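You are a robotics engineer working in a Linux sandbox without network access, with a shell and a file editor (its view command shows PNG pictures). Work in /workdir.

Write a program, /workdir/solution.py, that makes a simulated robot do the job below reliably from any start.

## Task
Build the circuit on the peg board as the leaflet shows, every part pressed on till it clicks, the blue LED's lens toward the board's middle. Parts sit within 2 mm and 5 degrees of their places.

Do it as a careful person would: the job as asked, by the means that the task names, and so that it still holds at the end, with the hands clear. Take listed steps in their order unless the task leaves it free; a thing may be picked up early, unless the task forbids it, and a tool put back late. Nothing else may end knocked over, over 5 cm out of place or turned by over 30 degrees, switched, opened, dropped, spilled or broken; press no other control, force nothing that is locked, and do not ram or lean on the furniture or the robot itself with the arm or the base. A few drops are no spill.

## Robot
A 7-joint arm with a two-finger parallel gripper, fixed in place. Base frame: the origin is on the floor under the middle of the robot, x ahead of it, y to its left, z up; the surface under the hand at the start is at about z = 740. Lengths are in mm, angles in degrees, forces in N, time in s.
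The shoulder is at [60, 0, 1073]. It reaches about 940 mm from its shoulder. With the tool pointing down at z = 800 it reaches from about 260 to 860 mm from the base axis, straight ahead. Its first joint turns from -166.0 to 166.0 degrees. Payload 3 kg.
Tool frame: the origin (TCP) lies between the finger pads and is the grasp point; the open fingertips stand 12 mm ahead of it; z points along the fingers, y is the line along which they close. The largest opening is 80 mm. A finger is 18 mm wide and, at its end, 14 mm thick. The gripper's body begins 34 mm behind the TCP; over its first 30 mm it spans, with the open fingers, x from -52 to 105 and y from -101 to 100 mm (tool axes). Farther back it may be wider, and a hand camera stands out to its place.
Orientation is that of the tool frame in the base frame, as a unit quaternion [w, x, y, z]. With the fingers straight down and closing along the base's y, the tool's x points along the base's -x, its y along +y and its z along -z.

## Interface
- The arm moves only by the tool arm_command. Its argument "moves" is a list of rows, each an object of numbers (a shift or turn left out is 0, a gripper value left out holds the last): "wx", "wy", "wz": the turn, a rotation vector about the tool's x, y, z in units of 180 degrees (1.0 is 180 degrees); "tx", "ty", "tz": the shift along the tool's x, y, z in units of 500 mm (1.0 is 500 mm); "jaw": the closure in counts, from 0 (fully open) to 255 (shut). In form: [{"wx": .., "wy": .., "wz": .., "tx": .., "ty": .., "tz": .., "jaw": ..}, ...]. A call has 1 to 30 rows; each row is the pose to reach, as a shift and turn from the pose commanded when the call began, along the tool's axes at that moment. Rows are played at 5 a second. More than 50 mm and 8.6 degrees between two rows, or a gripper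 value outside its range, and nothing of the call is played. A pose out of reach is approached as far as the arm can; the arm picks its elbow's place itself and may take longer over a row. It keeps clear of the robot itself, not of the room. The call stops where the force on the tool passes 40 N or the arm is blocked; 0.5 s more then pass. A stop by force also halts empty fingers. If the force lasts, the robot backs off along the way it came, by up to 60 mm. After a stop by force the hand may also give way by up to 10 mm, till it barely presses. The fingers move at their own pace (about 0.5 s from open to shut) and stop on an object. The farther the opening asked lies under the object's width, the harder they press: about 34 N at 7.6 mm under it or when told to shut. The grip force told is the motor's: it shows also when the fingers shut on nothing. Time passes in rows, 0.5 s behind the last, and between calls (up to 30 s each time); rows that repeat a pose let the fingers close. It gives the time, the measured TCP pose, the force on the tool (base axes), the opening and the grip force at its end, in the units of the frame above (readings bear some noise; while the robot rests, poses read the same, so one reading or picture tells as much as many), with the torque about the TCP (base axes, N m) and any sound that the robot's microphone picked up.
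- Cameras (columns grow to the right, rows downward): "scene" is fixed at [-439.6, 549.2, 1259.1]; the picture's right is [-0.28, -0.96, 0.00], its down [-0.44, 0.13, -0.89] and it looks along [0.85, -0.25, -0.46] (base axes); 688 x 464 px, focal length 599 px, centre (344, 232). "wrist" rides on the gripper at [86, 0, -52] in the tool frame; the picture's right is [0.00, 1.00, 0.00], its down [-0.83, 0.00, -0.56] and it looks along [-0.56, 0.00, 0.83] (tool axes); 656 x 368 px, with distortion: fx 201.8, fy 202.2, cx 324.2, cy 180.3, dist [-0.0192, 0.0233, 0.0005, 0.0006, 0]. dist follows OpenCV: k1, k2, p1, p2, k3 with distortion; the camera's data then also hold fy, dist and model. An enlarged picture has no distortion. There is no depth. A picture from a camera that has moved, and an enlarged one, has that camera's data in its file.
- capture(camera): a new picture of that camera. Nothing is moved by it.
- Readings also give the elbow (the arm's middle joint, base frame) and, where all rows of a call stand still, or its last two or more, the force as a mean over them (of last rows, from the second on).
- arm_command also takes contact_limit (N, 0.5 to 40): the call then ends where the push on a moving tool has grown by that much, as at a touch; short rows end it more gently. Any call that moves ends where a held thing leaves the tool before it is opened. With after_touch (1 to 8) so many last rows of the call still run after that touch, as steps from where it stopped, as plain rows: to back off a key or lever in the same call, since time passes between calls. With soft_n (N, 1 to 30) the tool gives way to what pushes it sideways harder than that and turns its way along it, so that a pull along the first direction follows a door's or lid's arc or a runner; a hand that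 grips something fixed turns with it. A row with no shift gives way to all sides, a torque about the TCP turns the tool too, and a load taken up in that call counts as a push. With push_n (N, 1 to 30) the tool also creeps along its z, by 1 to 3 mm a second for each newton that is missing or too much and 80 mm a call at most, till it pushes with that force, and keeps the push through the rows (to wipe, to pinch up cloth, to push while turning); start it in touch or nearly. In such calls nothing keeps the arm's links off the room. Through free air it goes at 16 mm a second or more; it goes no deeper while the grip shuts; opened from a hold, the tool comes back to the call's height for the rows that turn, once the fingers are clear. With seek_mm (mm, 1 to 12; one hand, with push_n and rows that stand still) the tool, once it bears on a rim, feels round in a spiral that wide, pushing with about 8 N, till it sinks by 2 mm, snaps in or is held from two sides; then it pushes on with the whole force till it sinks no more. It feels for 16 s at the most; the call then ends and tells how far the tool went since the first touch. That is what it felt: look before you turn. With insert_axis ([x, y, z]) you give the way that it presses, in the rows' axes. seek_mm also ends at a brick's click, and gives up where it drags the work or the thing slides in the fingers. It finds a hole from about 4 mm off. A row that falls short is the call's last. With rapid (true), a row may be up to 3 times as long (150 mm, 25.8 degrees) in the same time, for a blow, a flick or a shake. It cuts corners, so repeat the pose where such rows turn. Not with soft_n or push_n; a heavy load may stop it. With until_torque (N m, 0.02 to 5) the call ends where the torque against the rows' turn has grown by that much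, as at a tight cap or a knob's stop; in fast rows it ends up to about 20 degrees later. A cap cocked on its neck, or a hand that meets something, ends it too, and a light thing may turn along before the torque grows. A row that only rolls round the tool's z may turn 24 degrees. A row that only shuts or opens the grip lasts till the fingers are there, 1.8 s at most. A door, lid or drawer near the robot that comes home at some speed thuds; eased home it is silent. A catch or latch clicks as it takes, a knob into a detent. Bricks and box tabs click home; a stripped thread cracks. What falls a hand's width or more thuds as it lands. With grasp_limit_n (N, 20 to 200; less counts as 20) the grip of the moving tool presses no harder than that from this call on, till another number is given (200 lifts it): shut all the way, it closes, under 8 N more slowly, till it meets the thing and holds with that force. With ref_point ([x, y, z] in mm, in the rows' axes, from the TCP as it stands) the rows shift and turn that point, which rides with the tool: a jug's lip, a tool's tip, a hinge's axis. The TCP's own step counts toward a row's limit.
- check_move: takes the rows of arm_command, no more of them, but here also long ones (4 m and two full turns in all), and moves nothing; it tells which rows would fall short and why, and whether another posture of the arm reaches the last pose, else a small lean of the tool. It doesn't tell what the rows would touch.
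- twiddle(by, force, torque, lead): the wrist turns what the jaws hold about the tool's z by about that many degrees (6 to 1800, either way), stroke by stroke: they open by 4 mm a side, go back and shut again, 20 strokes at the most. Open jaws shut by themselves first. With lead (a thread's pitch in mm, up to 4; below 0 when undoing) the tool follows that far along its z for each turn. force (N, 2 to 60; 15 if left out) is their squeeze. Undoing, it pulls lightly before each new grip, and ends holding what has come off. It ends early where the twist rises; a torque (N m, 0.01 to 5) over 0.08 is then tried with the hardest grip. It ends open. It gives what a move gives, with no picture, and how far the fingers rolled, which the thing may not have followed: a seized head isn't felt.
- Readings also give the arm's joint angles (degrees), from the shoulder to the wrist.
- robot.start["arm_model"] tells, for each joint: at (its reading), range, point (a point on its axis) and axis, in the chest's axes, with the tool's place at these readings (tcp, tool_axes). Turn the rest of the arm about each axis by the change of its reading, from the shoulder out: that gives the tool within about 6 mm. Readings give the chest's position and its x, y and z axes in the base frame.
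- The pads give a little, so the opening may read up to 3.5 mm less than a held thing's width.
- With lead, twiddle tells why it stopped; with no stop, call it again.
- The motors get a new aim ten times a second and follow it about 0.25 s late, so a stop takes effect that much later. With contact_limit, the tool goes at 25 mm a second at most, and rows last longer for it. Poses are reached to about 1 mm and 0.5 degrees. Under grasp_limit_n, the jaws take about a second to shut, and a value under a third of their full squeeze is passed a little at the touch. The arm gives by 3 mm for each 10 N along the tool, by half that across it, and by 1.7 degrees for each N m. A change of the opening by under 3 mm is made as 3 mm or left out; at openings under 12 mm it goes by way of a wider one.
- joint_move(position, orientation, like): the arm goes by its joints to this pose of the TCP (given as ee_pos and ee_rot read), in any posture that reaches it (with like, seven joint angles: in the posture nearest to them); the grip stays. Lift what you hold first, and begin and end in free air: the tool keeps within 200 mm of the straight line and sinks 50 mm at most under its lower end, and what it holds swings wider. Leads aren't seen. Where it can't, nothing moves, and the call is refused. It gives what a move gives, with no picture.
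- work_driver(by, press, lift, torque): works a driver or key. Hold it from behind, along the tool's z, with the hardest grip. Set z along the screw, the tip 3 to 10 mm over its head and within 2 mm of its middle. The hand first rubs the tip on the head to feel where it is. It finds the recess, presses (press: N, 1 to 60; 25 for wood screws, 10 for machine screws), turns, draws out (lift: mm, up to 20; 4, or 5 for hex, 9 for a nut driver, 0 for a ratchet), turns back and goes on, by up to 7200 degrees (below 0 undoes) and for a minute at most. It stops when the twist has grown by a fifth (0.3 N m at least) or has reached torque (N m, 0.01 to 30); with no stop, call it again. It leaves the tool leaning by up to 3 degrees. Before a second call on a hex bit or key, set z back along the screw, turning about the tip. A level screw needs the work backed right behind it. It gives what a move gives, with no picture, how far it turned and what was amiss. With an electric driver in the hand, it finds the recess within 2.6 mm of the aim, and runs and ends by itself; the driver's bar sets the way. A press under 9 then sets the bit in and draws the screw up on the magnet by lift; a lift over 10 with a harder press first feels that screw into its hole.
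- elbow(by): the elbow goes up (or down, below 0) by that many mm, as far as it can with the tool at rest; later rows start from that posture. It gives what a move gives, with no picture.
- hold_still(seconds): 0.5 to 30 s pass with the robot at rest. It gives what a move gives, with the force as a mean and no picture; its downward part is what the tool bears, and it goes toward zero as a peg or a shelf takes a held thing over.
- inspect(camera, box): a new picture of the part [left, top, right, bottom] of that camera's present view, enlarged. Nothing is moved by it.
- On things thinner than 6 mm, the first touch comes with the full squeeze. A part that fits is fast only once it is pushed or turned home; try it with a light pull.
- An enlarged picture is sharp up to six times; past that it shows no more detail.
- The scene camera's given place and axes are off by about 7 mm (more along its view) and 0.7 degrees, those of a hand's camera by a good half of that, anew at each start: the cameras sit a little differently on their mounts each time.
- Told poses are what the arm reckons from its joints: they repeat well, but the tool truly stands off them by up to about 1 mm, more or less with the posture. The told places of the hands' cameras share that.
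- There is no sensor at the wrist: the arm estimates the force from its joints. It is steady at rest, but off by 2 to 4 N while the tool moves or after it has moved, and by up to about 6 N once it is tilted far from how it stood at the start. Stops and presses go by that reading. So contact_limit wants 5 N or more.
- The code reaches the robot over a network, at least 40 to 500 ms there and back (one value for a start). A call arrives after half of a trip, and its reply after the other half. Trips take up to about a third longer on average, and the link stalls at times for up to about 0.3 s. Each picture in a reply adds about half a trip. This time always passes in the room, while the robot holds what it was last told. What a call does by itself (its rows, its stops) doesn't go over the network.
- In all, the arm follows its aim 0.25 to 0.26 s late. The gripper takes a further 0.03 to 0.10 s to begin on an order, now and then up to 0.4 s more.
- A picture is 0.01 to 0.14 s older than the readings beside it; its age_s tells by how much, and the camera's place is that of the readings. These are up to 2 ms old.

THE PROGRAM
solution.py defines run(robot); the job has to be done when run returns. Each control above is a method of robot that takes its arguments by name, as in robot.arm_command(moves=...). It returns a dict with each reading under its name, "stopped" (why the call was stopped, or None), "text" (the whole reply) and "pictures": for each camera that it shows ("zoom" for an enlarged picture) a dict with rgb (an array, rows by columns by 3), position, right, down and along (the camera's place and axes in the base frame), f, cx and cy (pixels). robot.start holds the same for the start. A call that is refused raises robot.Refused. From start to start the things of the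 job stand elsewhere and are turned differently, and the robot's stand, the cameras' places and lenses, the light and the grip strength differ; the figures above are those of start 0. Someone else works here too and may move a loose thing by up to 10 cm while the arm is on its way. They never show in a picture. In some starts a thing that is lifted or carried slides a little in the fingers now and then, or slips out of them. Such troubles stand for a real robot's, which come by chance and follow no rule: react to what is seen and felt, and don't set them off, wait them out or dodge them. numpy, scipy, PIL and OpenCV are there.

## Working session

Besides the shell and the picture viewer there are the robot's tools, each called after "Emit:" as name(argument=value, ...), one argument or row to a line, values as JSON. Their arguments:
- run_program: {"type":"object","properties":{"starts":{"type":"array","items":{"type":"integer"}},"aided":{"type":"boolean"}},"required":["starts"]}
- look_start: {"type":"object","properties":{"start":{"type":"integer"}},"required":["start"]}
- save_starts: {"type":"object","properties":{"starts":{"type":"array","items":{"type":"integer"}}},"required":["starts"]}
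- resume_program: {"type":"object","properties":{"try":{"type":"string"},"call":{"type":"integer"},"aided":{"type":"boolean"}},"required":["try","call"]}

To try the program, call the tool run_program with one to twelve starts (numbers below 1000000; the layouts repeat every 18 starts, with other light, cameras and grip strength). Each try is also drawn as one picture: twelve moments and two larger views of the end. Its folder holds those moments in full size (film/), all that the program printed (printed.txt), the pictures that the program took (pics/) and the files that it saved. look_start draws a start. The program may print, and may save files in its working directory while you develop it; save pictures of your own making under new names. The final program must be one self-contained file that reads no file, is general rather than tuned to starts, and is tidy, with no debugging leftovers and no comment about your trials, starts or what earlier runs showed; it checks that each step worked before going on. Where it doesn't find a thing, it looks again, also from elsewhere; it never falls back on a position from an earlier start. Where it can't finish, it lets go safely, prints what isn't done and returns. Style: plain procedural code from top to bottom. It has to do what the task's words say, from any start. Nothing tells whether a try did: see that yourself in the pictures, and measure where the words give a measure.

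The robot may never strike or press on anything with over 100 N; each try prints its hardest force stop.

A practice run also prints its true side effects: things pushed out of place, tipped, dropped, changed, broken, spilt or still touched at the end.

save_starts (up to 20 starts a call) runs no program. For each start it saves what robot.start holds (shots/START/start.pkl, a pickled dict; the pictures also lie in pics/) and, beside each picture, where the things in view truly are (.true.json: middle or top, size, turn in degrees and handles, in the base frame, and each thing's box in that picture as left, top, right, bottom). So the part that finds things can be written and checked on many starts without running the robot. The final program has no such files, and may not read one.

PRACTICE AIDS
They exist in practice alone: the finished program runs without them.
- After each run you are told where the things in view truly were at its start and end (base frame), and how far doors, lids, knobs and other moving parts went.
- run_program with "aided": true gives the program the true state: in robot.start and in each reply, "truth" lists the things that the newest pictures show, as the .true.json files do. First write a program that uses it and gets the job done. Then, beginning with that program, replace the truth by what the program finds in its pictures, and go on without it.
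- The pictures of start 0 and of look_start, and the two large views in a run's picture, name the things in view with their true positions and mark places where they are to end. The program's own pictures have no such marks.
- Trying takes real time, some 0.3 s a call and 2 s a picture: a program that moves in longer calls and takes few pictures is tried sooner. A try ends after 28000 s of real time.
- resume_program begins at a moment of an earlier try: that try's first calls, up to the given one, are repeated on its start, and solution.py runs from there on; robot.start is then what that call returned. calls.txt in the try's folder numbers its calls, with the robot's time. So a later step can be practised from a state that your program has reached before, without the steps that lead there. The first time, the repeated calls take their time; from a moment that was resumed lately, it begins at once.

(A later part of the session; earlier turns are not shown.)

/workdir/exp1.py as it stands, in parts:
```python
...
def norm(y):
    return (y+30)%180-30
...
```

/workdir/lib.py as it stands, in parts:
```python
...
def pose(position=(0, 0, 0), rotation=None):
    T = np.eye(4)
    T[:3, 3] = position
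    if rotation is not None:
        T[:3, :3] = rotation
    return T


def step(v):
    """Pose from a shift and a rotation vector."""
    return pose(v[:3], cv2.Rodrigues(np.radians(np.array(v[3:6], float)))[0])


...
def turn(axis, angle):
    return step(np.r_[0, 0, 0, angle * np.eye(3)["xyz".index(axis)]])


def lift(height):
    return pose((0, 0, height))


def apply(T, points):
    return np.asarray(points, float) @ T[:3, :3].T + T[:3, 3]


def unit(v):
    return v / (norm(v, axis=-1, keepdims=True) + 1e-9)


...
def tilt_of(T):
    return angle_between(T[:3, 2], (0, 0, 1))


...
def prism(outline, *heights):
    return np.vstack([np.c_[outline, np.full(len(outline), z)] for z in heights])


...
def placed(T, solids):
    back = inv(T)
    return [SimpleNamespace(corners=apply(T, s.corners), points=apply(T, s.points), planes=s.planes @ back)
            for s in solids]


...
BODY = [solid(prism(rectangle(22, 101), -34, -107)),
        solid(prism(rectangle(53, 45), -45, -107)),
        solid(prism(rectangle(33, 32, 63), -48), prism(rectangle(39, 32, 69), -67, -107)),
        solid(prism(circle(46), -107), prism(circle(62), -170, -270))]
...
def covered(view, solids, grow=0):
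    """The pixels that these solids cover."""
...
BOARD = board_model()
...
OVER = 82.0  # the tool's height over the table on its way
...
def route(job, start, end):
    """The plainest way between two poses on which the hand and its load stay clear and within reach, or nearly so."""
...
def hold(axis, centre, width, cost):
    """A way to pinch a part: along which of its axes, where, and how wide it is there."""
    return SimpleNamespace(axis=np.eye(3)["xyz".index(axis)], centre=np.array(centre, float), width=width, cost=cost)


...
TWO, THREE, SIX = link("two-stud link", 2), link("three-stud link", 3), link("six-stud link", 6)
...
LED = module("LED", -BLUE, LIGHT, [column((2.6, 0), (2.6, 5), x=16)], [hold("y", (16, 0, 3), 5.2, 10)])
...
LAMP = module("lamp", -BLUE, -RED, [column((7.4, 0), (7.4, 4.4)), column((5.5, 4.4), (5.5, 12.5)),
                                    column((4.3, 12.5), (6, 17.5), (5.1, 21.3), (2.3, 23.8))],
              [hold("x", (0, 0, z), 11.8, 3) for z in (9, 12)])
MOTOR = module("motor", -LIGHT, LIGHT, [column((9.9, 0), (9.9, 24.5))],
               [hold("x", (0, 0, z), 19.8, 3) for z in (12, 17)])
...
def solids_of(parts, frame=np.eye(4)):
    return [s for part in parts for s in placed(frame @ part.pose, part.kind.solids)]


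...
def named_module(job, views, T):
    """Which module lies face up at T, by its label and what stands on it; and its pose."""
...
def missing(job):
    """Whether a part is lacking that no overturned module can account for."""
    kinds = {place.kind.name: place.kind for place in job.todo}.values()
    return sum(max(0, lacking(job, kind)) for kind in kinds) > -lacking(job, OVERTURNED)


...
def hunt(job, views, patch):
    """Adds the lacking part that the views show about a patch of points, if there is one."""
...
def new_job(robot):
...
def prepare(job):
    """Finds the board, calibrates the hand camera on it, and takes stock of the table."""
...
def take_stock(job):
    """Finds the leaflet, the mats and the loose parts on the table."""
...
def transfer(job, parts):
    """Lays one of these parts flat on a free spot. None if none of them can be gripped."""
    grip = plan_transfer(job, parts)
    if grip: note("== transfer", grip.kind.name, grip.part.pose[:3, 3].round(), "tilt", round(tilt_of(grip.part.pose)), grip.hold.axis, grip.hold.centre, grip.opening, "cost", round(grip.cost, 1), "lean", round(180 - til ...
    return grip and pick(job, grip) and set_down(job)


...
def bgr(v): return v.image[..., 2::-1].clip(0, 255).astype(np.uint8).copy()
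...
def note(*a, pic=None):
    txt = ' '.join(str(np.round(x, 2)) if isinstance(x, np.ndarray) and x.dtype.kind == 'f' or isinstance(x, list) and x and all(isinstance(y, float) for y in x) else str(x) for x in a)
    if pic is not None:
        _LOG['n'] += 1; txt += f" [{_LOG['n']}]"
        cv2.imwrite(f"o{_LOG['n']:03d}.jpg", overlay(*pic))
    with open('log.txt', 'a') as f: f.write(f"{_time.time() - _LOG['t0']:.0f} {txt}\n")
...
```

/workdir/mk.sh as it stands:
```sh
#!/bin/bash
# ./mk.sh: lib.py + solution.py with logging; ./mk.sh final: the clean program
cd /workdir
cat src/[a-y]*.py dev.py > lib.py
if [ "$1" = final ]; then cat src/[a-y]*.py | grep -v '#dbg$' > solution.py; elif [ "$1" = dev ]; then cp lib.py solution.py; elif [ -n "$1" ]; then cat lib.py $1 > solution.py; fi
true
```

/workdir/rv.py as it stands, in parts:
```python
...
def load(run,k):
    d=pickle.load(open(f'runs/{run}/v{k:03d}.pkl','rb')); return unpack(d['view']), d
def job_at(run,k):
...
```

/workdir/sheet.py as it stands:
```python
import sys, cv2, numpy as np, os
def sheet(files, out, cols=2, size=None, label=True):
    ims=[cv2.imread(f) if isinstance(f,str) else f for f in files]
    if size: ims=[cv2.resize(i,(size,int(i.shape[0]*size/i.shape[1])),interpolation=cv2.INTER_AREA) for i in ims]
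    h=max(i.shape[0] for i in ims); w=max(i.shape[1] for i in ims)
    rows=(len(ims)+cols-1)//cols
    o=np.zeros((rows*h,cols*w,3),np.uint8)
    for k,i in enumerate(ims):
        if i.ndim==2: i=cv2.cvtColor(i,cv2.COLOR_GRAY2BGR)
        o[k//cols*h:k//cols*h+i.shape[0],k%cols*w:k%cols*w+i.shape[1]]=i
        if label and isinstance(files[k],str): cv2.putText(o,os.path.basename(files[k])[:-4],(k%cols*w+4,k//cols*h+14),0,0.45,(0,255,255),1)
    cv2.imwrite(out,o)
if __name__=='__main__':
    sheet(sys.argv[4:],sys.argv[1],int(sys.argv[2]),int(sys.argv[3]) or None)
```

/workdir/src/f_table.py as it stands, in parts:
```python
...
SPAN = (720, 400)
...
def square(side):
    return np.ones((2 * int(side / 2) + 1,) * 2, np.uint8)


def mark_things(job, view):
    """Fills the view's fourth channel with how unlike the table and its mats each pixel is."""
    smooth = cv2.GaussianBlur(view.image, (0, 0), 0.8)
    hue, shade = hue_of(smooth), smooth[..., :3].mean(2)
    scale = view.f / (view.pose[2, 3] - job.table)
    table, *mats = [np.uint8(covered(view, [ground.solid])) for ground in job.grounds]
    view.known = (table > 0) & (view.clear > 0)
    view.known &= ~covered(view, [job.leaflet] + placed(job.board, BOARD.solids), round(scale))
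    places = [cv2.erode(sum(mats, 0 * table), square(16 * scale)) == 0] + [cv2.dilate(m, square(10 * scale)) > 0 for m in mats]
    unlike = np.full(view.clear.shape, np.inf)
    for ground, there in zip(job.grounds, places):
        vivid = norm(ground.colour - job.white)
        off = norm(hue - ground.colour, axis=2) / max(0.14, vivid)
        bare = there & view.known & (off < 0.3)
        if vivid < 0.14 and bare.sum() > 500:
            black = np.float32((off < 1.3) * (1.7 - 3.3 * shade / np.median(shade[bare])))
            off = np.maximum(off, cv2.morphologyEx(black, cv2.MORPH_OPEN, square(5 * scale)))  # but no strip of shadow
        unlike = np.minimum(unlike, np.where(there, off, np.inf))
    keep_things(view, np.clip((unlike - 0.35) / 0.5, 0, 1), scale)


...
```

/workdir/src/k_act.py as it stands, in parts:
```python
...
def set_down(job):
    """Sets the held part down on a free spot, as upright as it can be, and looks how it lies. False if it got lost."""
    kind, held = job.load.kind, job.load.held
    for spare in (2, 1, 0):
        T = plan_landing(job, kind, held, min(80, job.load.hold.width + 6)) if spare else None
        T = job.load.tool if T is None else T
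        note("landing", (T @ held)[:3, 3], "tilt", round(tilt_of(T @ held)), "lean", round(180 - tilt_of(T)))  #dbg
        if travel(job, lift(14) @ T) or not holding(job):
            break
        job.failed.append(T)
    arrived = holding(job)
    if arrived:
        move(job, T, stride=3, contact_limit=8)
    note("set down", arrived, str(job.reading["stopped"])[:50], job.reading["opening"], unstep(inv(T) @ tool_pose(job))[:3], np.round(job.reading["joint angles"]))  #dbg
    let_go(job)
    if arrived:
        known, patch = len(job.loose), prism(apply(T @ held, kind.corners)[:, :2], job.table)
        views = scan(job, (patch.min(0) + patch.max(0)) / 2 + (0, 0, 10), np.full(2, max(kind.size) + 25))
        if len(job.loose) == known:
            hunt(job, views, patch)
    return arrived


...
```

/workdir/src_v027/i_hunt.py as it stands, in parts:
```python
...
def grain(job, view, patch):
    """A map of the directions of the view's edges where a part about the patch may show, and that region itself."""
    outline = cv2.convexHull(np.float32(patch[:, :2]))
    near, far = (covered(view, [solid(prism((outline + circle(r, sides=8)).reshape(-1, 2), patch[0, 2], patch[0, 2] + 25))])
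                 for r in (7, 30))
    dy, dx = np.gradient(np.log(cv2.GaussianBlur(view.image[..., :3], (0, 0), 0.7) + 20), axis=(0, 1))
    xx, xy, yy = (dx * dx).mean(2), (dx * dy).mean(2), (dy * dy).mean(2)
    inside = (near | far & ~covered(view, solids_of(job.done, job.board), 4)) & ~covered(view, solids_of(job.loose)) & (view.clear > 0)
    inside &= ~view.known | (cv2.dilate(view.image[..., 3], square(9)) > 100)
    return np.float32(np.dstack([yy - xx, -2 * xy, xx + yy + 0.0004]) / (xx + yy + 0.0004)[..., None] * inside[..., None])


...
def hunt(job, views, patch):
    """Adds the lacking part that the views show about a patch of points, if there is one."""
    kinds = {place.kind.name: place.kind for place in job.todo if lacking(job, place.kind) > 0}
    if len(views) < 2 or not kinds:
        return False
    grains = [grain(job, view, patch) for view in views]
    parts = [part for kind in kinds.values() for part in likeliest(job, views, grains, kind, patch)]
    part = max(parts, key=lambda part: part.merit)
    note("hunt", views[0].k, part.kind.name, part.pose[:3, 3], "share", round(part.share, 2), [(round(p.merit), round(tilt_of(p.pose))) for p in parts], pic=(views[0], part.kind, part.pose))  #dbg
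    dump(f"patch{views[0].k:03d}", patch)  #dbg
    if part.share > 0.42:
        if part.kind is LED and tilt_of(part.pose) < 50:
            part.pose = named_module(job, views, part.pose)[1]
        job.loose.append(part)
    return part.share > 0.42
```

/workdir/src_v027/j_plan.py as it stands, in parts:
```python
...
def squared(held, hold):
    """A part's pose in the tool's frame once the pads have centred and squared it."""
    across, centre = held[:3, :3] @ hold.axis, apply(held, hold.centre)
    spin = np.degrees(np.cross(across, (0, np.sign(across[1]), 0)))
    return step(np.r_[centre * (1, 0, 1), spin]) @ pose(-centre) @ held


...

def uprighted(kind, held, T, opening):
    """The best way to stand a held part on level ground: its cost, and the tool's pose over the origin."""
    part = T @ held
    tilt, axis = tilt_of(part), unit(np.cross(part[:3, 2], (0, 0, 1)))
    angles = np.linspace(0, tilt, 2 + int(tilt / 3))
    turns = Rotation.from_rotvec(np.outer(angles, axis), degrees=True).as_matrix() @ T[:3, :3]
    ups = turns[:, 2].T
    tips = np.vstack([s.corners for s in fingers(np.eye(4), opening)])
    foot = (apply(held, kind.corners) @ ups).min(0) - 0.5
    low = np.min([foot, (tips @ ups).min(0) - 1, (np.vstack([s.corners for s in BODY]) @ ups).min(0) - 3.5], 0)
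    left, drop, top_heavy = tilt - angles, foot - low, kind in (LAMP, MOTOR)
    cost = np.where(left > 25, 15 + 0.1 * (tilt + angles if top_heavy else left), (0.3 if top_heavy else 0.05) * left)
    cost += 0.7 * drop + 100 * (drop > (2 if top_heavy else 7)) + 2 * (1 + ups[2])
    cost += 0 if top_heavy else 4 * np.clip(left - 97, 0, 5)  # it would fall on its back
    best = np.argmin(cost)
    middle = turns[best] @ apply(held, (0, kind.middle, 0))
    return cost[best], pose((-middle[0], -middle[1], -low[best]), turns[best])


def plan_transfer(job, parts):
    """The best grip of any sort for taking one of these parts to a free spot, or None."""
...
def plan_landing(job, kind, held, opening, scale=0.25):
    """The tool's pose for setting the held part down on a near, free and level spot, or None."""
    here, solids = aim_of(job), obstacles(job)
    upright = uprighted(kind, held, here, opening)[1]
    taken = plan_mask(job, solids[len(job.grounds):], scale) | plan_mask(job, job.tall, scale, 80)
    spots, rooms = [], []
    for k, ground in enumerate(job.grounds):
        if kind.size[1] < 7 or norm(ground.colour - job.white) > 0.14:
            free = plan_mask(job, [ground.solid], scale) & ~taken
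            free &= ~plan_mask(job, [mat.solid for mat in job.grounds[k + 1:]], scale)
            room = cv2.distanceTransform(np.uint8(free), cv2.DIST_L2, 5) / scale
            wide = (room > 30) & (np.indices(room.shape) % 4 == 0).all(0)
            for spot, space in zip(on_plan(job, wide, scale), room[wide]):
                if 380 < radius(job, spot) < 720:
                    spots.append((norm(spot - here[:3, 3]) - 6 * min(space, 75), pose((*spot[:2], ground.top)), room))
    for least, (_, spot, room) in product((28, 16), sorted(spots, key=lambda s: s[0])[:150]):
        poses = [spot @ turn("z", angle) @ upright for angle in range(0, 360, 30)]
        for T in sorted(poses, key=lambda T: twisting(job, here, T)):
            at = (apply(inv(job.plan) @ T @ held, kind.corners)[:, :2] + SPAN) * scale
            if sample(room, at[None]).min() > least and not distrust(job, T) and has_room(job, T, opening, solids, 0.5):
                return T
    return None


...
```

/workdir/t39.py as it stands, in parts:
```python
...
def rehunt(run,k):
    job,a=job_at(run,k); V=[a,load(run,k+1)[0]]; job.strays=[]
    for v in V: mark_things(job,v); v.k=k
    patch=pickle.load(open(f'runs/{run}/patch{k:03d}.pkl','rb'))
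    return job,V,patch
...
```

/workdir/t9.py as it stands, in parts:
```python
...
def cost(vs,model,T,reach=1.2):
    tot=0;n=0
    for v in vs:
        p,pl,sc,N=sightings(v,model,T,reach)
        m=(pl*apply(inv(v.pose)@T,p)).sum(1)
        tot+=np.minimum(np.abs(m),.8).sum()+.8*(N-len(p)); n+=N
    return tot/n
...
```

```bash
cd /workdir && cut -c1-200 runs/028_start24/log.txt | grep -v -E "^[0-9]+ (board|  check|  in hand|press|  truth|elbow|by joints)" | tail -82 | head -60; cut -c1-220 runs/028_start31/log.txt | grep -B8 -A3 -E "^(1061|1366) STOP"
```

```text
745 == direct three-stud link R5-T5 [207. 614. 755.] 0.0 22.0
748 hover 1.0 [-0.26  0.13  0.  ]
755 gripped 11.8 42.7 [0.11 0.   7.18]
781 == direct three-stud link R7-T7 [293. 674. 755.] 0.0 22.0
784 hover 1.0 [ 0.51 -0.12 -0.07]
791 gripped 11.8 43.0 [0.02 0.   6.79]
817 == direct three-stud link R9-T9 [107. 639. 754.] 0.0 22.0
821 hover 1.0 [-0.01  0.03 -0.04]
831 gripped 12.2 43.4 [0.05 0.   6.34]
869 == transfer six-stud link [295. 299. 744.] tilt 157 [0. 1. 0.] [ 0.   0.  -2.1] 22.0 cost 59.0 lean 0
874 hover 0.98 [-0.23  0.07 -0.1 ]
881 gripped 12.2 43.3 [ 0.09 -0.02 10.25]
883 landing [196.71 601.75 760.78] tilt 152 lean 27
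883 route 0 50 0 0
892 set down True None 12.2 [-0.52  0.18 -0.96] [ 72.  49.  13.  91. -33.  65.  80.]
906 == transfer six-stud link [199. 599. 750.] tilt 157 [0. 1. 0.] [ 0.   0.  -2.1] 22.0 cost 59.3 lean 0
914 hover 0.93 [ 0.08 -0.34  0.22]
924 gripped 12.2 42.9 [0.54 0.02 9.91]
927 landing [196.71 601.75 750.25] tilt 179 lean 0
933 set down True None 12.2 [ 0.46 -0.47 -0.42] [  69.   41.    8.  110.  -10.   30. -118.]
948 == transfer six-stud link [196. 603. 750.] tilt 159 [0. 1. 0.] [ 0.   0.  -2.1] 22.0 cost 59.2 lean 0
956 hover 0.89 [-0.2  -0.13  0.16]
962 gripped 12.2 42.6 [ 0.14  0.02 11.21]
963 landing [196.71 601.75 751.38] tilt 173 lean 6
967 set down True None 12.2 [ 0.71 -0.38 -0.39] [  72.   42.    6.  105.  -12.   39. -116.]
981 == transfer six-stud link [197. 602. 750.] tilt 157 [0. 1. 0.] [ 0.   0.  -2.1] 22.0 cost 57.6 lean 0
989 hover 0.89 [ 0.11 -0.28  0.18]
999 gripped 12.2 42.7 [ 0.41  0.02 11.19]
1000 landing [196.71 601.75 751.06] tilt 174 lean 6
1004 set down True None 12.2 [ 0.14 -0.21 -0.77] [  72.   42.    6.  106.  -11.   38. -117.]
1019 == transfer six-stud link [196. 602. 750.] tilt 158 [0. 1. 0.] [ 0.   0.  -2.1] 22.0 cost 59.1 lean 0
1027 hover 0.9 [ 0.11 -0.16  0.13]
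1036 gripped 12.2 43.2 [ 0.15  0.02 11.25]
1039 landing [196.71 601.75 765.12] tilt 149 lean 30
1044 set down True None 12.2 [-0.14  0.18 -0.99] [  75.   55.    6.   77.   -9.   79. -119.]
1059 == transfer six-stud link [195. 602. 751.] tilt 158 [0. 1. 0.] [ 0.   0.  -2.1] 22.0 cost 58.0 lean 0
1068 hover 0.87 [-0.25  0.13 -0.02]
1079 gripped 12.2 43.0 [0.39 0.02 9.75]
1082 landing [196.71 601.75 750.31] tilt 179 lean 0
1087 set down True None 12.2 [ 0.16  0.65 -0.49] [ 97.  43. -19. 109.  26.  32.  44.]
1102 == transfer six-stud link [196. 602. 751.] tilt 159 [0. 1. 0.] [ 0.   0.  -2.1] 22.0 cost 57.8 lean 0
1109 hover 0.91 [ 0.34  0.1  -0.18]
1117 gripped 12.2 43.0 [ 0.55 -0.02  9.93]
1120 landing [196.71 601.75 768.57] tilt 146 lean 33
1126 set down True None 12.2 [ 0.35 -1.11 -0.26] [  76.   40.   -1.  128.  -10.  -22. -111.]
1141 == transfer six-stud link [197. 611. 750.] tilt 156 [0. 1. 0.] [ 0.   0.  -2.1] 22.0 cost 58.9 lean 0
1147 hover 0.89 [ 0.02  0.07 -0.06]
1156 gripped 12.2 42.8 [-0.27 -0.03 10.37]
1158 landing [196.71 601.75 772.97] tilt 143 lean 36
1166 set down True None 12.2 [-0.12  0.19 -1.61] [ 92.  50.  -9.  87. -21.  68.  83.]
1181 == transfer six-stud link [201. 600. 749.] tilt 165 [0. 1. 0.] [ 0.   0.  -2.1] 22.0 cost 31.6 lean 0
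1189 hover 0.8 [ 0.13 -0.08  0.14]
1199 gripped 12.2 42.9 [-0.33  0.01 11.36]
1201 landing [196.71 601.75 780.33] tilt 138 lean 42
1207 set down True None 12.2 [ 0.8  -0.18 -0.93] [ 76.  50.  15.  88. -48.  76. -86.]
1222 == transfer six-stud link [207. 601. 750.] tilt 156 [0. 1. 0.] [ 0.   0.  -2.1] 22.0 cost 57.6 lean 0
1230 hover 0.91 [-0.19  0.06  0.15]
1238 gripped 12.2 43.1 [ 0.15  0.03 10.55]
1240 landing [196.71 601.75 776.22] tilt 141 lean 39
1247 set down True None 11.8 [-0.21  0.29 -1.15] [  63.   66.   25.   60.  -22.   98. -116.]
1033   in hand 0.96 [ 0.43  0.01 -0.19] [-0.15  0.06  0.01]
1043 press 10.3 snap None [-2.4 -2.2 17. ] -0.2
1045   truth [-0.73 -0.03  0.25]
1050 board 0.93 [-0.06 -0.21 -0.2  -0.05  0.   -0.01]
1053 board 0.94 [ 0.12  0.23 -0.13 -0.03  0.01 -0.02]
1053   check 1.0 [ 0.17  0.11 -0.51 -0.03] switch P2-P4
1053 == direct fuse V2-V4 [603.  31. 752.] 6.0 31.2
1056 hover 1.0 [ 0.62 -0.08 -0.  ]
1061 STOP stopped in row 4: the force on the tool passed its limit at 40 N (the  [606.94  31.43 759.68] [ 1.88 -0.08  0.06] [ 1.9 -1.3  1.2] 4 snap
1061 descent failed stopped in row 4: the force on [ 1.88 -0.08  0.06 -0.21  0.12  0.01] [ 1.88 -0.08  0.06 -0.21  0.12  0.01] [  5.  33.  -1. 128.   5.  15. -10.]
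1063 gripped 21.1 43.0 [ 4.11 -0.    7.45]
1071 board 0.9 [ 0.1   0.04 -0.01 -0.08  0.02  0.02]
--
1328 gripped 19.5 42.6 [-17.54  -0.    -4.25]
1330 landing [682.1  102.73 761.32] tilt 101 lean 20
1336 set down True stopped in row 6: the force on the tool changed by 19.5 [-0.39 -0.43 -0.32] [  18.   42.  -10.  112.  -30.   11. -124.]
1345 == transfer lamp [709. 275. 757.] tilt 94 [1. 0. 0.] [ 0.  0. 12.] 20.8 cost 7.8 lean 34
1350 hover 0.66 [-0.19 -0.06  0.16] [3]
1357 gripped 13.9 43.1 [-10.35  -0.    15.01]
1359 landing [140.48 713.07 748.41] tilt 3 lean 57
1360 route 0 50 1 0
1366 STOP stopped in row 17: the held thing left the tool; the commanded pose is [354.31 537.38 872.9 ] [161.6   48.92  -0.59] [-0.4  1.1 -2.6] 21 snapthud
1366 travel stopped in row 17: the held thing left the tool; the command [354.31 537.38 872.9 ] for [133.49 712.78 779.25] from [695.19 267.57 822.3 ] [161.6   48.92  -0.59  -0.21   0.16  35.47] [ 64.  26.  -3. 114.   2.
1366 set down False stopped in row 17: the held thing left the tool; t 0.0 [206.58 183.62 121.35] [ 64.  26.  -3. 114.   2.  40. -63.]
1370 board 0.93 [ 0.09 -0.19 -0.09 -0.03  0.02  0.01]
```

```bash
cd /workdir && python - <<'E'
from rv import *
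from sheet import sheet
ims=[cv2.imread('runs/028_start31/o004.jpg'),bgr(load('028_start31',248)[0]),cv2.imread('runs/028_start31/o005.jpg'),bgr(load('028_start31',264)[0])]
sheet(ims,'view/a.jpg',2,656)
E
```

```text
(no output)
```

View /workdir/view/a.jpg

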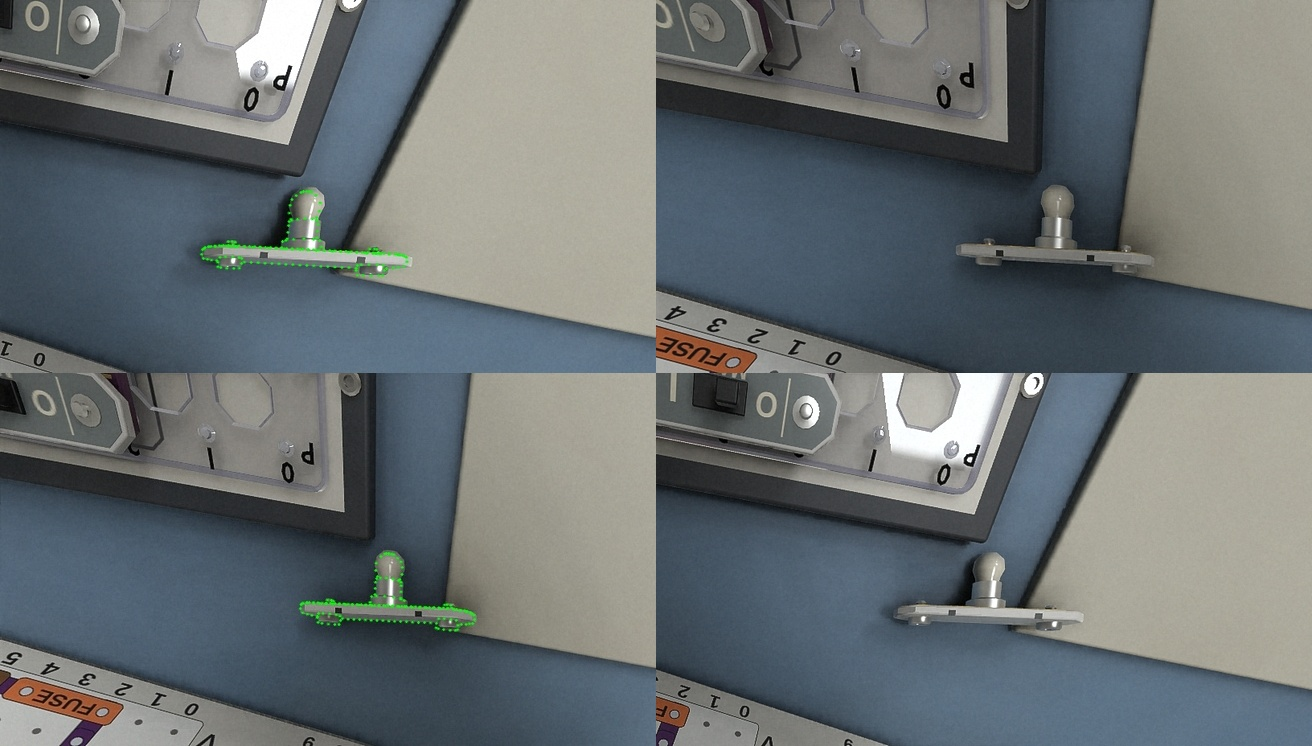

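```bash
cd /workdir && python - <<'E'
def sub(f,a,b,n=1):
    s=open(f).read(); assert s.count(a)>=1,(f,a); open(f,'w').write(s.replace(a,b) if n==0 else s.replace(a,b,n))
f='src/i_hunt.py'
sub(f,'''    inside &= ~view.known | (cv2.dilate(view.image[..., 3], square(9)) > 100)
''','''    pale = covered(view, [ground.solid for ground in job.grounds if not vivid(job, ground)])
    inside &= ~view.known | pale | (cv2.dilate(view.image[..., 3], square(9)) > 100)
''')
sub(f,'''    if part.share > 0.42:
        if part.kind is LED and tilt_of(part.pose) < 50:
            part.pose = named_module(job, views, part.pose)[1]
        job.loose.append(part)
    return part.share > 0.42
''','''    if part.share < 0.42 - 0.03 * min(job.doubt, 4):
        return False
    if part.kind is LED and tilt_of(part.pose) < 50:
        part.pose = named_module(job, views, part.pose)[1]
    job.loose.append(part)
    return True
''')
f='src/f_table.py'
sub(f,'''def mark_things(job, view):''','''def vivid(job, ground):
    """Whether grey parts stand out against this ground by its colour."""
    return norm(ground.colour - job.white) > 0.14


def mark_things(job, view):''')
sub(f,'''        vivid = norm(ground.colour - job.white)
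        off = norm(hue - ground.colour, axis=2) / max(0.14, vivid)
''','''        off = norm(hue - ground.colour, axis=2) / max(0.14, norm(ground.colour - job.white))
''')
sub(f,'if vivid < 0.14 and bare.sum() > 500:','if not vivid(job, ground) and bare.sum() > 500:')
f='src/j_plan.py'
sub(f,'if kind.size[1] < 7 or norm(ground.colour - job.white) > 0.14:','if kind.size[1] < 7 or vivid(job, ground):')
sub(f,'''    angles = np.linspace(0, tilt, 2 + int(tilt / 3))
''','''    if kind is SIX and tilt > 125:  # too long to be rolled over between its ends, it is tipped end over end
        axis = T[:3, 1] * np.sign(np.cross(part[:3, 3] - T[:3, 3], (0, 0, -1)) @ T[:3, 1])
    angles = np.linspace(0, tilt, 2 + int(tilt / 3))
''')
sub(f,'''    left, drop, top_heavy = tilt - angles, foot - low, kind in (LAMP, MOTOR)
''','''    left, drop, top_heavy = np.degrees(np.arccos(np.clip(held[:3, 2] @ ups, -1, 1))), foot - low, kind in (LAMP, MOTOR)
''')
sub(f,'''    middle = turns[best] @ apply(held, (0, kind.middle, 0))
    return cost[best], pose((-middle[0], -middle[1], -low[best]), turns[best])
''','''    middle = footprint(kind, pose(rotation=turns[best]) @ held).mean(0)
    return cost[best], pose((-middle[0], -middle[1], -low[best]), turns[best])
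''')
sub(f,'''def uprighted(kind''','''def footprint(kind, T):
    """The corners of a part that is let go at T, before and after it has tipped face up about the lowest of them."""
    points = apply(T, kind.corners)
    foot = points[np.argmin(points[:, 2])]
    return np.vstack([points, apply(step(np.r_[foot, tilt_of(T) * unit(np.cross(T[:3, 2], (0, 0, 1)))]), points - foot)])


def uprighted(kind''')
sub(f,'''at = (apply(inv(job.plan) @ T @ held, kind.corners)[:, :2] + SPAN) * scale''','''at = (apply(inv(job.plan), footprint(kind, T @ held))[:, :2] + SPAN) * scale''')
sub('src/k_act.py','prism(apply(T @ held, kind.corners)[:, :2], job.table)','prism(footprint(kind, T @ held)[:, :2], job.table)')
E
./mk.sh; cat t39.py; cat > t48.py <<'E'
from rv import *
import time
run='028_start24'
ks=[int(f[-7:-4]) for f in sorted(glob.glob(f'runs/{run}/v*.pkl'))]
seen=[]
for k in ks[150:]:
    job,v=job_at(run,k)
    parts=[p for p in job.loose if p.kind is SIX and tilt_of(p.pose)>120]
    if not parts or any(np.allclose(parts[0].pose,q) for q in seen) or len(seen)>3: continue
    seen.append(parts[0].pose)
    t=time.time(); g=plan_transfer(job,parts); print(k,round(time.time()-t,1),round(tilt_of(g.part.pose)),g.hold.centre,round(g.cost,1),round(180-tilt_of(g.tool)),(inv(g.tool)@g.part.pose)[:3,3])
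    g.held=held=squared(inv(g.tool)@g.part.pose,g.hold); job.aim=g.tool; job.loose=[p for p in job.loose if p is not g.part]; job.load=g
    t=time.time();T=plan_landing(job,SIX,held,19)
    if T is None: print(' no landing',time.time()-t); continue
    print(' landing tilt',round(tilt_of(T@held)),round(180-tilt_of(T)),T[:3,3],T[:3,2],round(time.time()-t,1))
    ends = [lift(max(0, job.table + OVER - P[2, 3])) @ P for P in (g.tool, lift(14)@T)]
    print(len(route(job,*ends)))
E
rm -f log.txt; python t48.py; cat log.txt
```

```text
from rv import *
import lib,re,collections
lib.dump=lambda *a: None; lib.note=lambda *a,**k: print(*a) if a[0]=='hunt' else None
def rehunt(run,k):
    job,a=job_at(run,k); V=[a,load(run,k+1)[0]]; job.strays=[]
    for v in V: mark_things(job,v); v.k=k
    patch=pickle.load(open(f'runs/{run}/patch{k:03d}.pkl','rb'))
    return job,V,patch
if __name__=='__main__':
  ims=[]
  for a in sys.argv[1:]:
    run,k=a.split(':'); job,V,patch=rehunt(run,int(k))
    print(a,len(patch)*4,np.ptp(patch,axis=0))
    if hunt(job,V,patch):
        p=job.loose[-1]; print((inv(job.board)@p.pose)[:3].round(2))
        for name,sol in (('tall',job.tall),('done',solids_of(job.done,job.board)),('pegs',placed(job.board,[PEGS]))):
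            o=lib.obstacles
            lib.obstacles=lambda j,b=None: [s for s in o(j,b) if not any(s.corners.shape==t.corners.shape and np.allclose(s.corners,t.corners) for t in sol)]
            g=plan_transfer(job,[p]); print(' without',name,g and (g.hold.axis,g.hold.centre,round(g.cost,1))); lib.obstacles=o
        g=plan_transfer(job,[p]); print(' all',g and (g.hold.axis,g.hold.centre,round(g.cost,1)))
    im=bgr(V[0])
    for q in pixels(V[0],patch+(0,0,10))[::3]: cv2.circle(im,tuple(q.astype(int)),1,(0,0,255),-1)
    ims.append(im)
  from sheet import sheet
  sheet(ims,'view/a.jpg',3,500)
151 1.4 157 [ 0.   0.  -2.1] 32.7 0 [-0.   -0.82 10.39]
 landing tilt 90 90 [319.06 298.27 818.56] [ 0.79 -0.62 -0.01] 0.0
34cat: log.txt: No such file or directory
```

```bash
cd /workdir && python - <<'E'
def sub(f,a,b,n=1):
    s=open(f).read(); assert s.count(a)>=1,(f,a); open(f,'w').write(s.replace(a,b) if n==0 else s.replace(a,b,n))
f='src/j_plan.py'
sub(f,'''    tilt, axis = tilt_of(part), unit(np.cross(part[:3, 2], (0, 0, 1)))
''','''    tilt, axis, steepest = tilt_of(part), unit(np.cross(part[:3, 2], (0, 0, 1))), 97
''')
sub(f,'''        axis = T[:3, 1] * np.sign(np.cross(part[:3, 3] - T[:3, 3], (0, 0, -1)) @ T[:3, 1])
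''','''        axis, steepest = T[:3, 1] * np.sign(np.cross(part[:3, 3] - T[:3, 3], (0, 0, -1)) @ T[:3, 1]), 66
''')
sub(f,'4 * np.clip(left - 97, 0, 5)','4 * np.clip(left - steepest, 0, 5)')
E
./mk.sh; sed -i 's/not parts or any(np.allclose(parts\[0\].pose,q) for q in seen) or len(seen)>3/not parts or any(np.allclose(parts[0].pose,q) for q in seen) or len(seen)>5/; s/tilt_of(p.pose)>120/tilt_of(p.pose)>120/' t48.py; sed -i 's/ks\[150:\]/ks[100:]/' t48.py; rm -f log.txt; python t48.py; cat log.txt; python rv.py 028_start24 190 200
```

```text
101 3.9 157 [ 0.   0.  -2.1] 28.2 20 [0.84 0.78 8.22]
 landing tilt 65 90 [309.96 307.89 812.11] [ 0.87 -0.49 -0.01] 0.0
27
135 1.4 157 [-6.   0.  -2.1] 33.8 27 [ 1.04  0.83 12.91]
 landing tilt 63 90 [303.81 309.34 810.92] [ 0.79 -0.62 -0.01] 0.0
19
4 route 0 50 0 0
6 route 0 50 0 0
190 n 5 t 985 f 385 [295. 611. 924.] 12 7
191 n 5 t 997 f 249 [195. 604. 789.] 12 7
192 n 5 t 1019 f 387 [112. 653. 924.] 12 7
193 n 5 t 1022 f 387 [295. 612. 923.] 12 7
194 n 5 t 1033 f 248 [197. 604. 789.] 12 7
195 n 5 t 1061 f 387 [111. 653. 924.] 12 7
196 n 5 t 1064 f 385 [294. 611. 924.] 12 7
197 n 5 t 1076 f 249 [196. 604. 789.] 12 7
198 n 5 t 1104 f 387 [112. 654. 924.] 12 7
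199 n 5 t 1107 f 385 [295. 612. 924.] 12 7
200 n 5 t 1117 f 248 [195. 601. 788.] 12 7
```

```bash
cd /workdir && python - <<'E'
def sub(f,a,b,n=1):
    s=open(f).read(); assert s.count(a)>=1,(f,a); open(f,'w').write(s.replace(a,b) if n==0 else s.replace(a,b,n))
f='src/j_plan.py'
sub(f,'''    low = np.min([foot, (tips @ ups).min(0) - 1, (np.vstack([s.corners for s in BODY]) @ ups).min(0) - 3.5], 0)
''','''    body = (np.vstack([s.corners for s in BODY]) @ ups).min(0) - 3.5 - 80 * np.maximum(0, ups[2] + 0.5)
    low = np.min([foot, (tips @ ups).min(0) - 1, body], 0)
''')
E
./mk.sh; rm -f log.txt; python t48.py; cat log.txt; cat > t49.py <<'E'
from t39 import *
for a in sys.argv[1:]:
    run,k=a.split(':'); job,V,patch=rehunt(run,int(k)); job.doubt=0; hunt(job,V,patch)
E
python t49.py 028_start31:247 028_start31:263 028_start31:286 028_start31:298 028_start31:318 028_start24:93 | cut -c1-200
```

```text
101 5.4 157 [-45.    0.   -2.1] 35.1 20 [-39.96   2.32  23.23]
 landing tilt 65 90 [284.48 325.33 852.93] [ 0.87 -0.49 -0.01] 0.0
27
135 1.7 157 [-24.    0.   -2.1] 39.5 27 [-14.98   0.84  21.12]
 landing tilt 66 87 [299.55 312.64 831.55] [ 0.79 -0.62 -0.06] 0.0
19
6 route 0 50 0 0
8 route 0 50 0 0
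hunt 247 lamp [454.42 580.3  752.86] share 0.51 [(-65, 46), (39, 114), (39, 113), (-39, 120)]
hunt 263 lamp [454.23 580.09 754.94] share 0.51 [(-59, 60), (38, 114), (14, 101), (-30, 125)]
hunt 286 lamp [453.43 579.71 753.79] share 0.49 [(-60, 62), (34, 108), (21, 101), (-29, 125)]
hunt 298 lamp [570.11 319.96 771.61] share 0.19 [(-60, 18), (-35, 140), (-34, 132), (-33, 141)]
hunt 318 lamp [629.89 306.06 767.84] share 0.11 [(-90, 53), (-50, 135), (-52, 140), (-48, 140)]
hunt 93 six-stud link [296.46 320.9  750.45] share 0.79 [(88, 20), (138, 142), (135, 143), (207, 157)]
```

```bash
cd /workdir && python - <<'E'
def sub(f,a,b,n=1):
    s=open(f).read(); assert s.count(a)>=1,(f,a); open(f,'w').write(s.replace(a,b) if n==0 else s.replace(a,b,n))
sub('src/f_table.py','''covered(view, [job.leaflet] + placed(job.board, BOARD.solids), round(scale))''','''covered(view, [job.leaflet] + placed(job.board, BOARD.solids) + solids_of(job.done, job.board), round(scale))''')
E
cat > exp18.py <<'E'


# six-stud links are turned on their backs and righted again
def run(robot):
    job = new_job(robot)
    prepare(job)
    flip = lift(-2.2) @ turn('x', 180) @ lift(2.2)
    for n in range(4):
        parts = [p for p in job.loose if p.kind is SIX and tilt_of(p.pose) < 20]
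        if not parts: break
        part = parts[0]; part.pose = part.pose @ flip
        global sight_part
        keep, sight_part = sight_part, lambda job, part: part.pose
        note('OVERTURN', transfer(job, [part])); sight_part = keep
        if missing(job): take_stock(job)
        for _ in range(4):
            parts = [p for p in job.loose if p.kind is SIX and tilt_of(p.pose) > 20]
            note('STATE', [(p.pose[:3, 3].round().tolist(), round(tilt_of(p.pose))) for p in job.loose if p.kind is SIX])
            if not parts: break
            transfer(job, parts)
            if missing(job): take_stock(job)
E
./mk.sh exp18.py
```

```text
(no output)
```

Emit:
run_program(
  starts=[24,21,30],
)

```text
start 24: the program ran to its end; ended at 621 s after 338 calls; force stops 0; side effects: none; picture: runs/029_start24/film.png
truly, at the start (base frame, mm): peg board middle [417.0, 444.0, 750.0], turned -45.0 degrees; battery block middle [241.0, 724.0, 757.0], turned 51.0 degrees; six-stud link middle [204.0, 663.0, 751.0], turned -43.0 degrees; six-stud link middle [173.0, 633.0, 751.0], turned -45.0 degrees; three-stud link middle [106.0, 639.0, 751.0], turned -47.0 degrees; three-stud link middle [64.0, 586.0, 751.0], turned 71.0 degrees; three-stud link middle [320.0, 669.0, 751.0], turned -90.0 degrees; two-stud link middle [157.0, 482.0, 751.0], turned -131.0 degrees; two-stud link middle [183.0, 442.0, 745.0], turned -27.0 degrees; two-stud link middle [172.0, 573.0, 751.0], turned -179.0 degrees; two-stud link middle [297.0, 591.0, 746.0], turned 49.0 degrees; slide switch module middle [654.0, 157.0, 751.0], turned -29.0 degrees; fuse module middle [582.0, 72.0, 749.0], turned -38.0 degrees; resistor module middle [456.0, 199.0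, 749.0], turned -47.0 degrees; resistor module middle [599.0, 141.0, 751.0], turned -43.0 degrees; resistor module middle [602.0, 293.0, 751.0], turned -43.0 degrees
truly, at the end (base frame, mm): peg board middle [417.0, 444.0, 750.0], turned -45.0 degrees; battery block middle [241.0, 724.0, 757.0], turned 51.0 degrees; six-stud link middle [295.0, 326.0, 745.0], turned 129.0 degrees; six-stud link middle [-35.0, 743.0, 745.0], turned -143.0 degrees; three-stud link middle [106.0, 639.0, 751.0], turned -47.0 degrees; three-stud link middle [64.0, 586.0, 751.0], turned 71.0 degrees; three-stud link middle [320.0, 669.0, 751.0], turned -90.0 degrees; two-stud link middle [157.0, 482.0, 751.0], turned -131.0 degrees; two-stud link middle [183.0, 442.0, 745.0], turned -27.0 degrees; two-stud link middle [172.0, 573.0, 751.0], turned -179.0 degrees; two-stud link middle [297.0, 591.0, 746.0], turned 49.0 degrees; slide switch module middle [654.0, 157.0, 751.0], turned -29.0 degrees; fuse module middle [582.0, 72.0, 749.0], turned -38.0 degrees; resistor module middle [456.0, 199.0, 749.0], turned -47.0 degrees; resistor module middle [599.0, 141.0, 751.0], turned -43.0 degrees; blue led module middle [563.0, 256.0, 752.0], turned -44.0 degrees

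start 21: the program ran to its end; ended at 818 s after 527 calls; force stops 0; side effects: none; picture: runs/029_start21/film.png
truly, at the start (base frame, mm): peg board middle [561.0, 32.0, 750.0], turned -89.0 degrees; battery block middle [634.0, 400.0, 757.0], turned 87.0 degrees; six-stud link middle [576.0, 367.0, 751.0], turned -87.0 degrees; six-stud link middle [526.0, 336.0, 751.0], turned -91.0 degrees; three-stud link middle [484.0, 389.0, 751.0], turned -93.0 degrees; three-stud link middle [504.0, 231.0, 751.0], turned 9.0 degrees; three-stud link middle [441.0, 390.0, 751.0], turned -92.0 degrees; two-stud link middle [432.0, 253.0, 751.0], turned 87.0 degrees; two-stud link middle [398.0, 389.0, 751.0], turned -95.0 degrees; two-stud link middle [399.0, 329.0, 751.0], turned 178.0 degrees; two-stud link middle [429.0, 299.0, 751.0], turned -178.0 degrees; slide switch module middle [550.0, -331.0, 751.0], turned -88.0 degrees; fuse module middle [415.0, -367.0, 749.0], turned -84.0 degrees; resistor module middle [417.0, -168.0, 749.0], turned -14.0 degrees; resistor module middle [501.0, -390.0, 748.0], turned 101.0 degrees; resistor module middle [602.0, -222.0, 751.0], turned -86.0 degrees
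truly, at the end (base frame, mm): peg board middle [561.0, 32.0, 750.0], turned -89.0 degrees; battery block middle [634.0, 400.0, 757.0], turned 87.0 degrees; six-stud link middle [595.0, 342.0, 753.0], turned -177.0 degrees; six-stud link middle [508.0, 532.0, 745.0], turned -14.0 degrees; three-stud link middle [484.0, 389.0, 751.0], turned -93.0 degrees; three-stud link middle [504.0, 231.0, 751.0], turned 9.0 degrees; three-stud link middle [441.0, 390.0, 751.0], turned -92.0 degrees; two-stud link middle [432.0, 253.0, 751.0], turned 87.0 degrees; two-stud link middle [398.0, 389.0, 751.0], turned -95.0 degrees; two-stud link middle [399.0, 329.0, 751.0], turned 178.0 degrees; two-stud link middle [429.0, 299.0, 751.0], turned -178.0 degrees; slide switch module middle [550.0, -331.0, 751.0], turned -88.0 degrees; fuse module middle [415.0, -367.0, 749.0], turned -84.0 degrees; resistor module middle [417.0, -168.0, 749.0], turned -14.0 degrees; resistor module middle [501.0, -390.0, 748.0], turned 101.0 degrees; resistor module middle [602.0, -222.0, 751.0], turned -86.0 degrees

start 30: the program ran to its end; ended at 735 s after 342 calls; force stops 0; side effects: none; picture: runs/029_start30/film.png
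truly, at the start (base frame, mm): peg board middle [355.0, 455.0, 750.0], turned -133.0 degrees; battery block middle [207.0, 764.0, 757.0], turned -147.0 degrees; six-stud link middle [164.0, 705.0, 751.0], turned -41.0 degrees; six-stud link middle [268.0, 648.0, 749.0], turned 40.0 degrees; three-stud link middle [67.0, 679.0, 751.0], turned -45.0 degrees; three-stud link middle [149.0, 528.0, 750.0], turned -161.0 degrees; three-stud link middle [37.0, 647.0, 751.0], turned -45.0 degrees; two-stud link middle [70.0, 719.0, 751.0], turned 129.0 degrees; two-stud link middle [-9.0, 636.0, 751.0], turned -177.0 degrees; two-stud link middle [81.0, 546.0, 751.0], turned -47.0 degrees; two-stud link middle [125.0, 622.0, 751.0], turned 36.0 degrees; slide switch module middle [580.0, 204.0, 751.0], turned 108.0 degrees; fuse module middle [572.0, 95.0, 751.0], turned 30.0 degrees; resistor module middle [455.0, 194.0, 751.0], turned -37.0 degrees; resistor module middle [399.0, 262.0, 745.0], turned -126.0 degrees; resistor module middle [549.0, 322.0, 751.0], turned -33.0 degrees
truly, at the end (base frame, mm): peg board middle [355.0, 455.0, 750.0], turned -133.0 degrees; battery block middle [207.0, 764.0, 757.0], turned -148.0 degrees; six-stud link middle [690.0, 114.0, 746.0], turned 74.0 degrees; six-stud link middle [166.0, 527.0, 752.0], turned -120.0 degrees; three-stud link middle [67.0, 679.0, 751.0], turned -46.0 degrees; three-stud link middle [148.0, 530.0, 750.0], turned -164.0 degrees; three-stud link middle [38.0, 647.0, 751.0], turned -45.0 degrees; two-stud link middle [70.0, 719.0, 751.0], turned 129.0 degrees; two-stud link middle [-9.0, 636.0, 751.0], turned -177.0 degrees; two-stud link middle [82.0, 546.0, 751.0], turned -47.0 degrees; two-stud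 link middle [125.0, 622.0, 751.0], turned 36.0 degrees; slide switch module middle [580.0, 204.0, 751.0], turned 108.0 degrees; fuse module middle [572.0, 95.0, 751.0], turned 30.0 degrees; resistor module middle [455.0, 194.0, 751.0], turned -37.0 degrees; resistor module middle [399.0, 262.0, 745.0], turned -126.0 degrees; resistor module middle [549.0, 322.0, 751.0], turned -33.0 degrees
```

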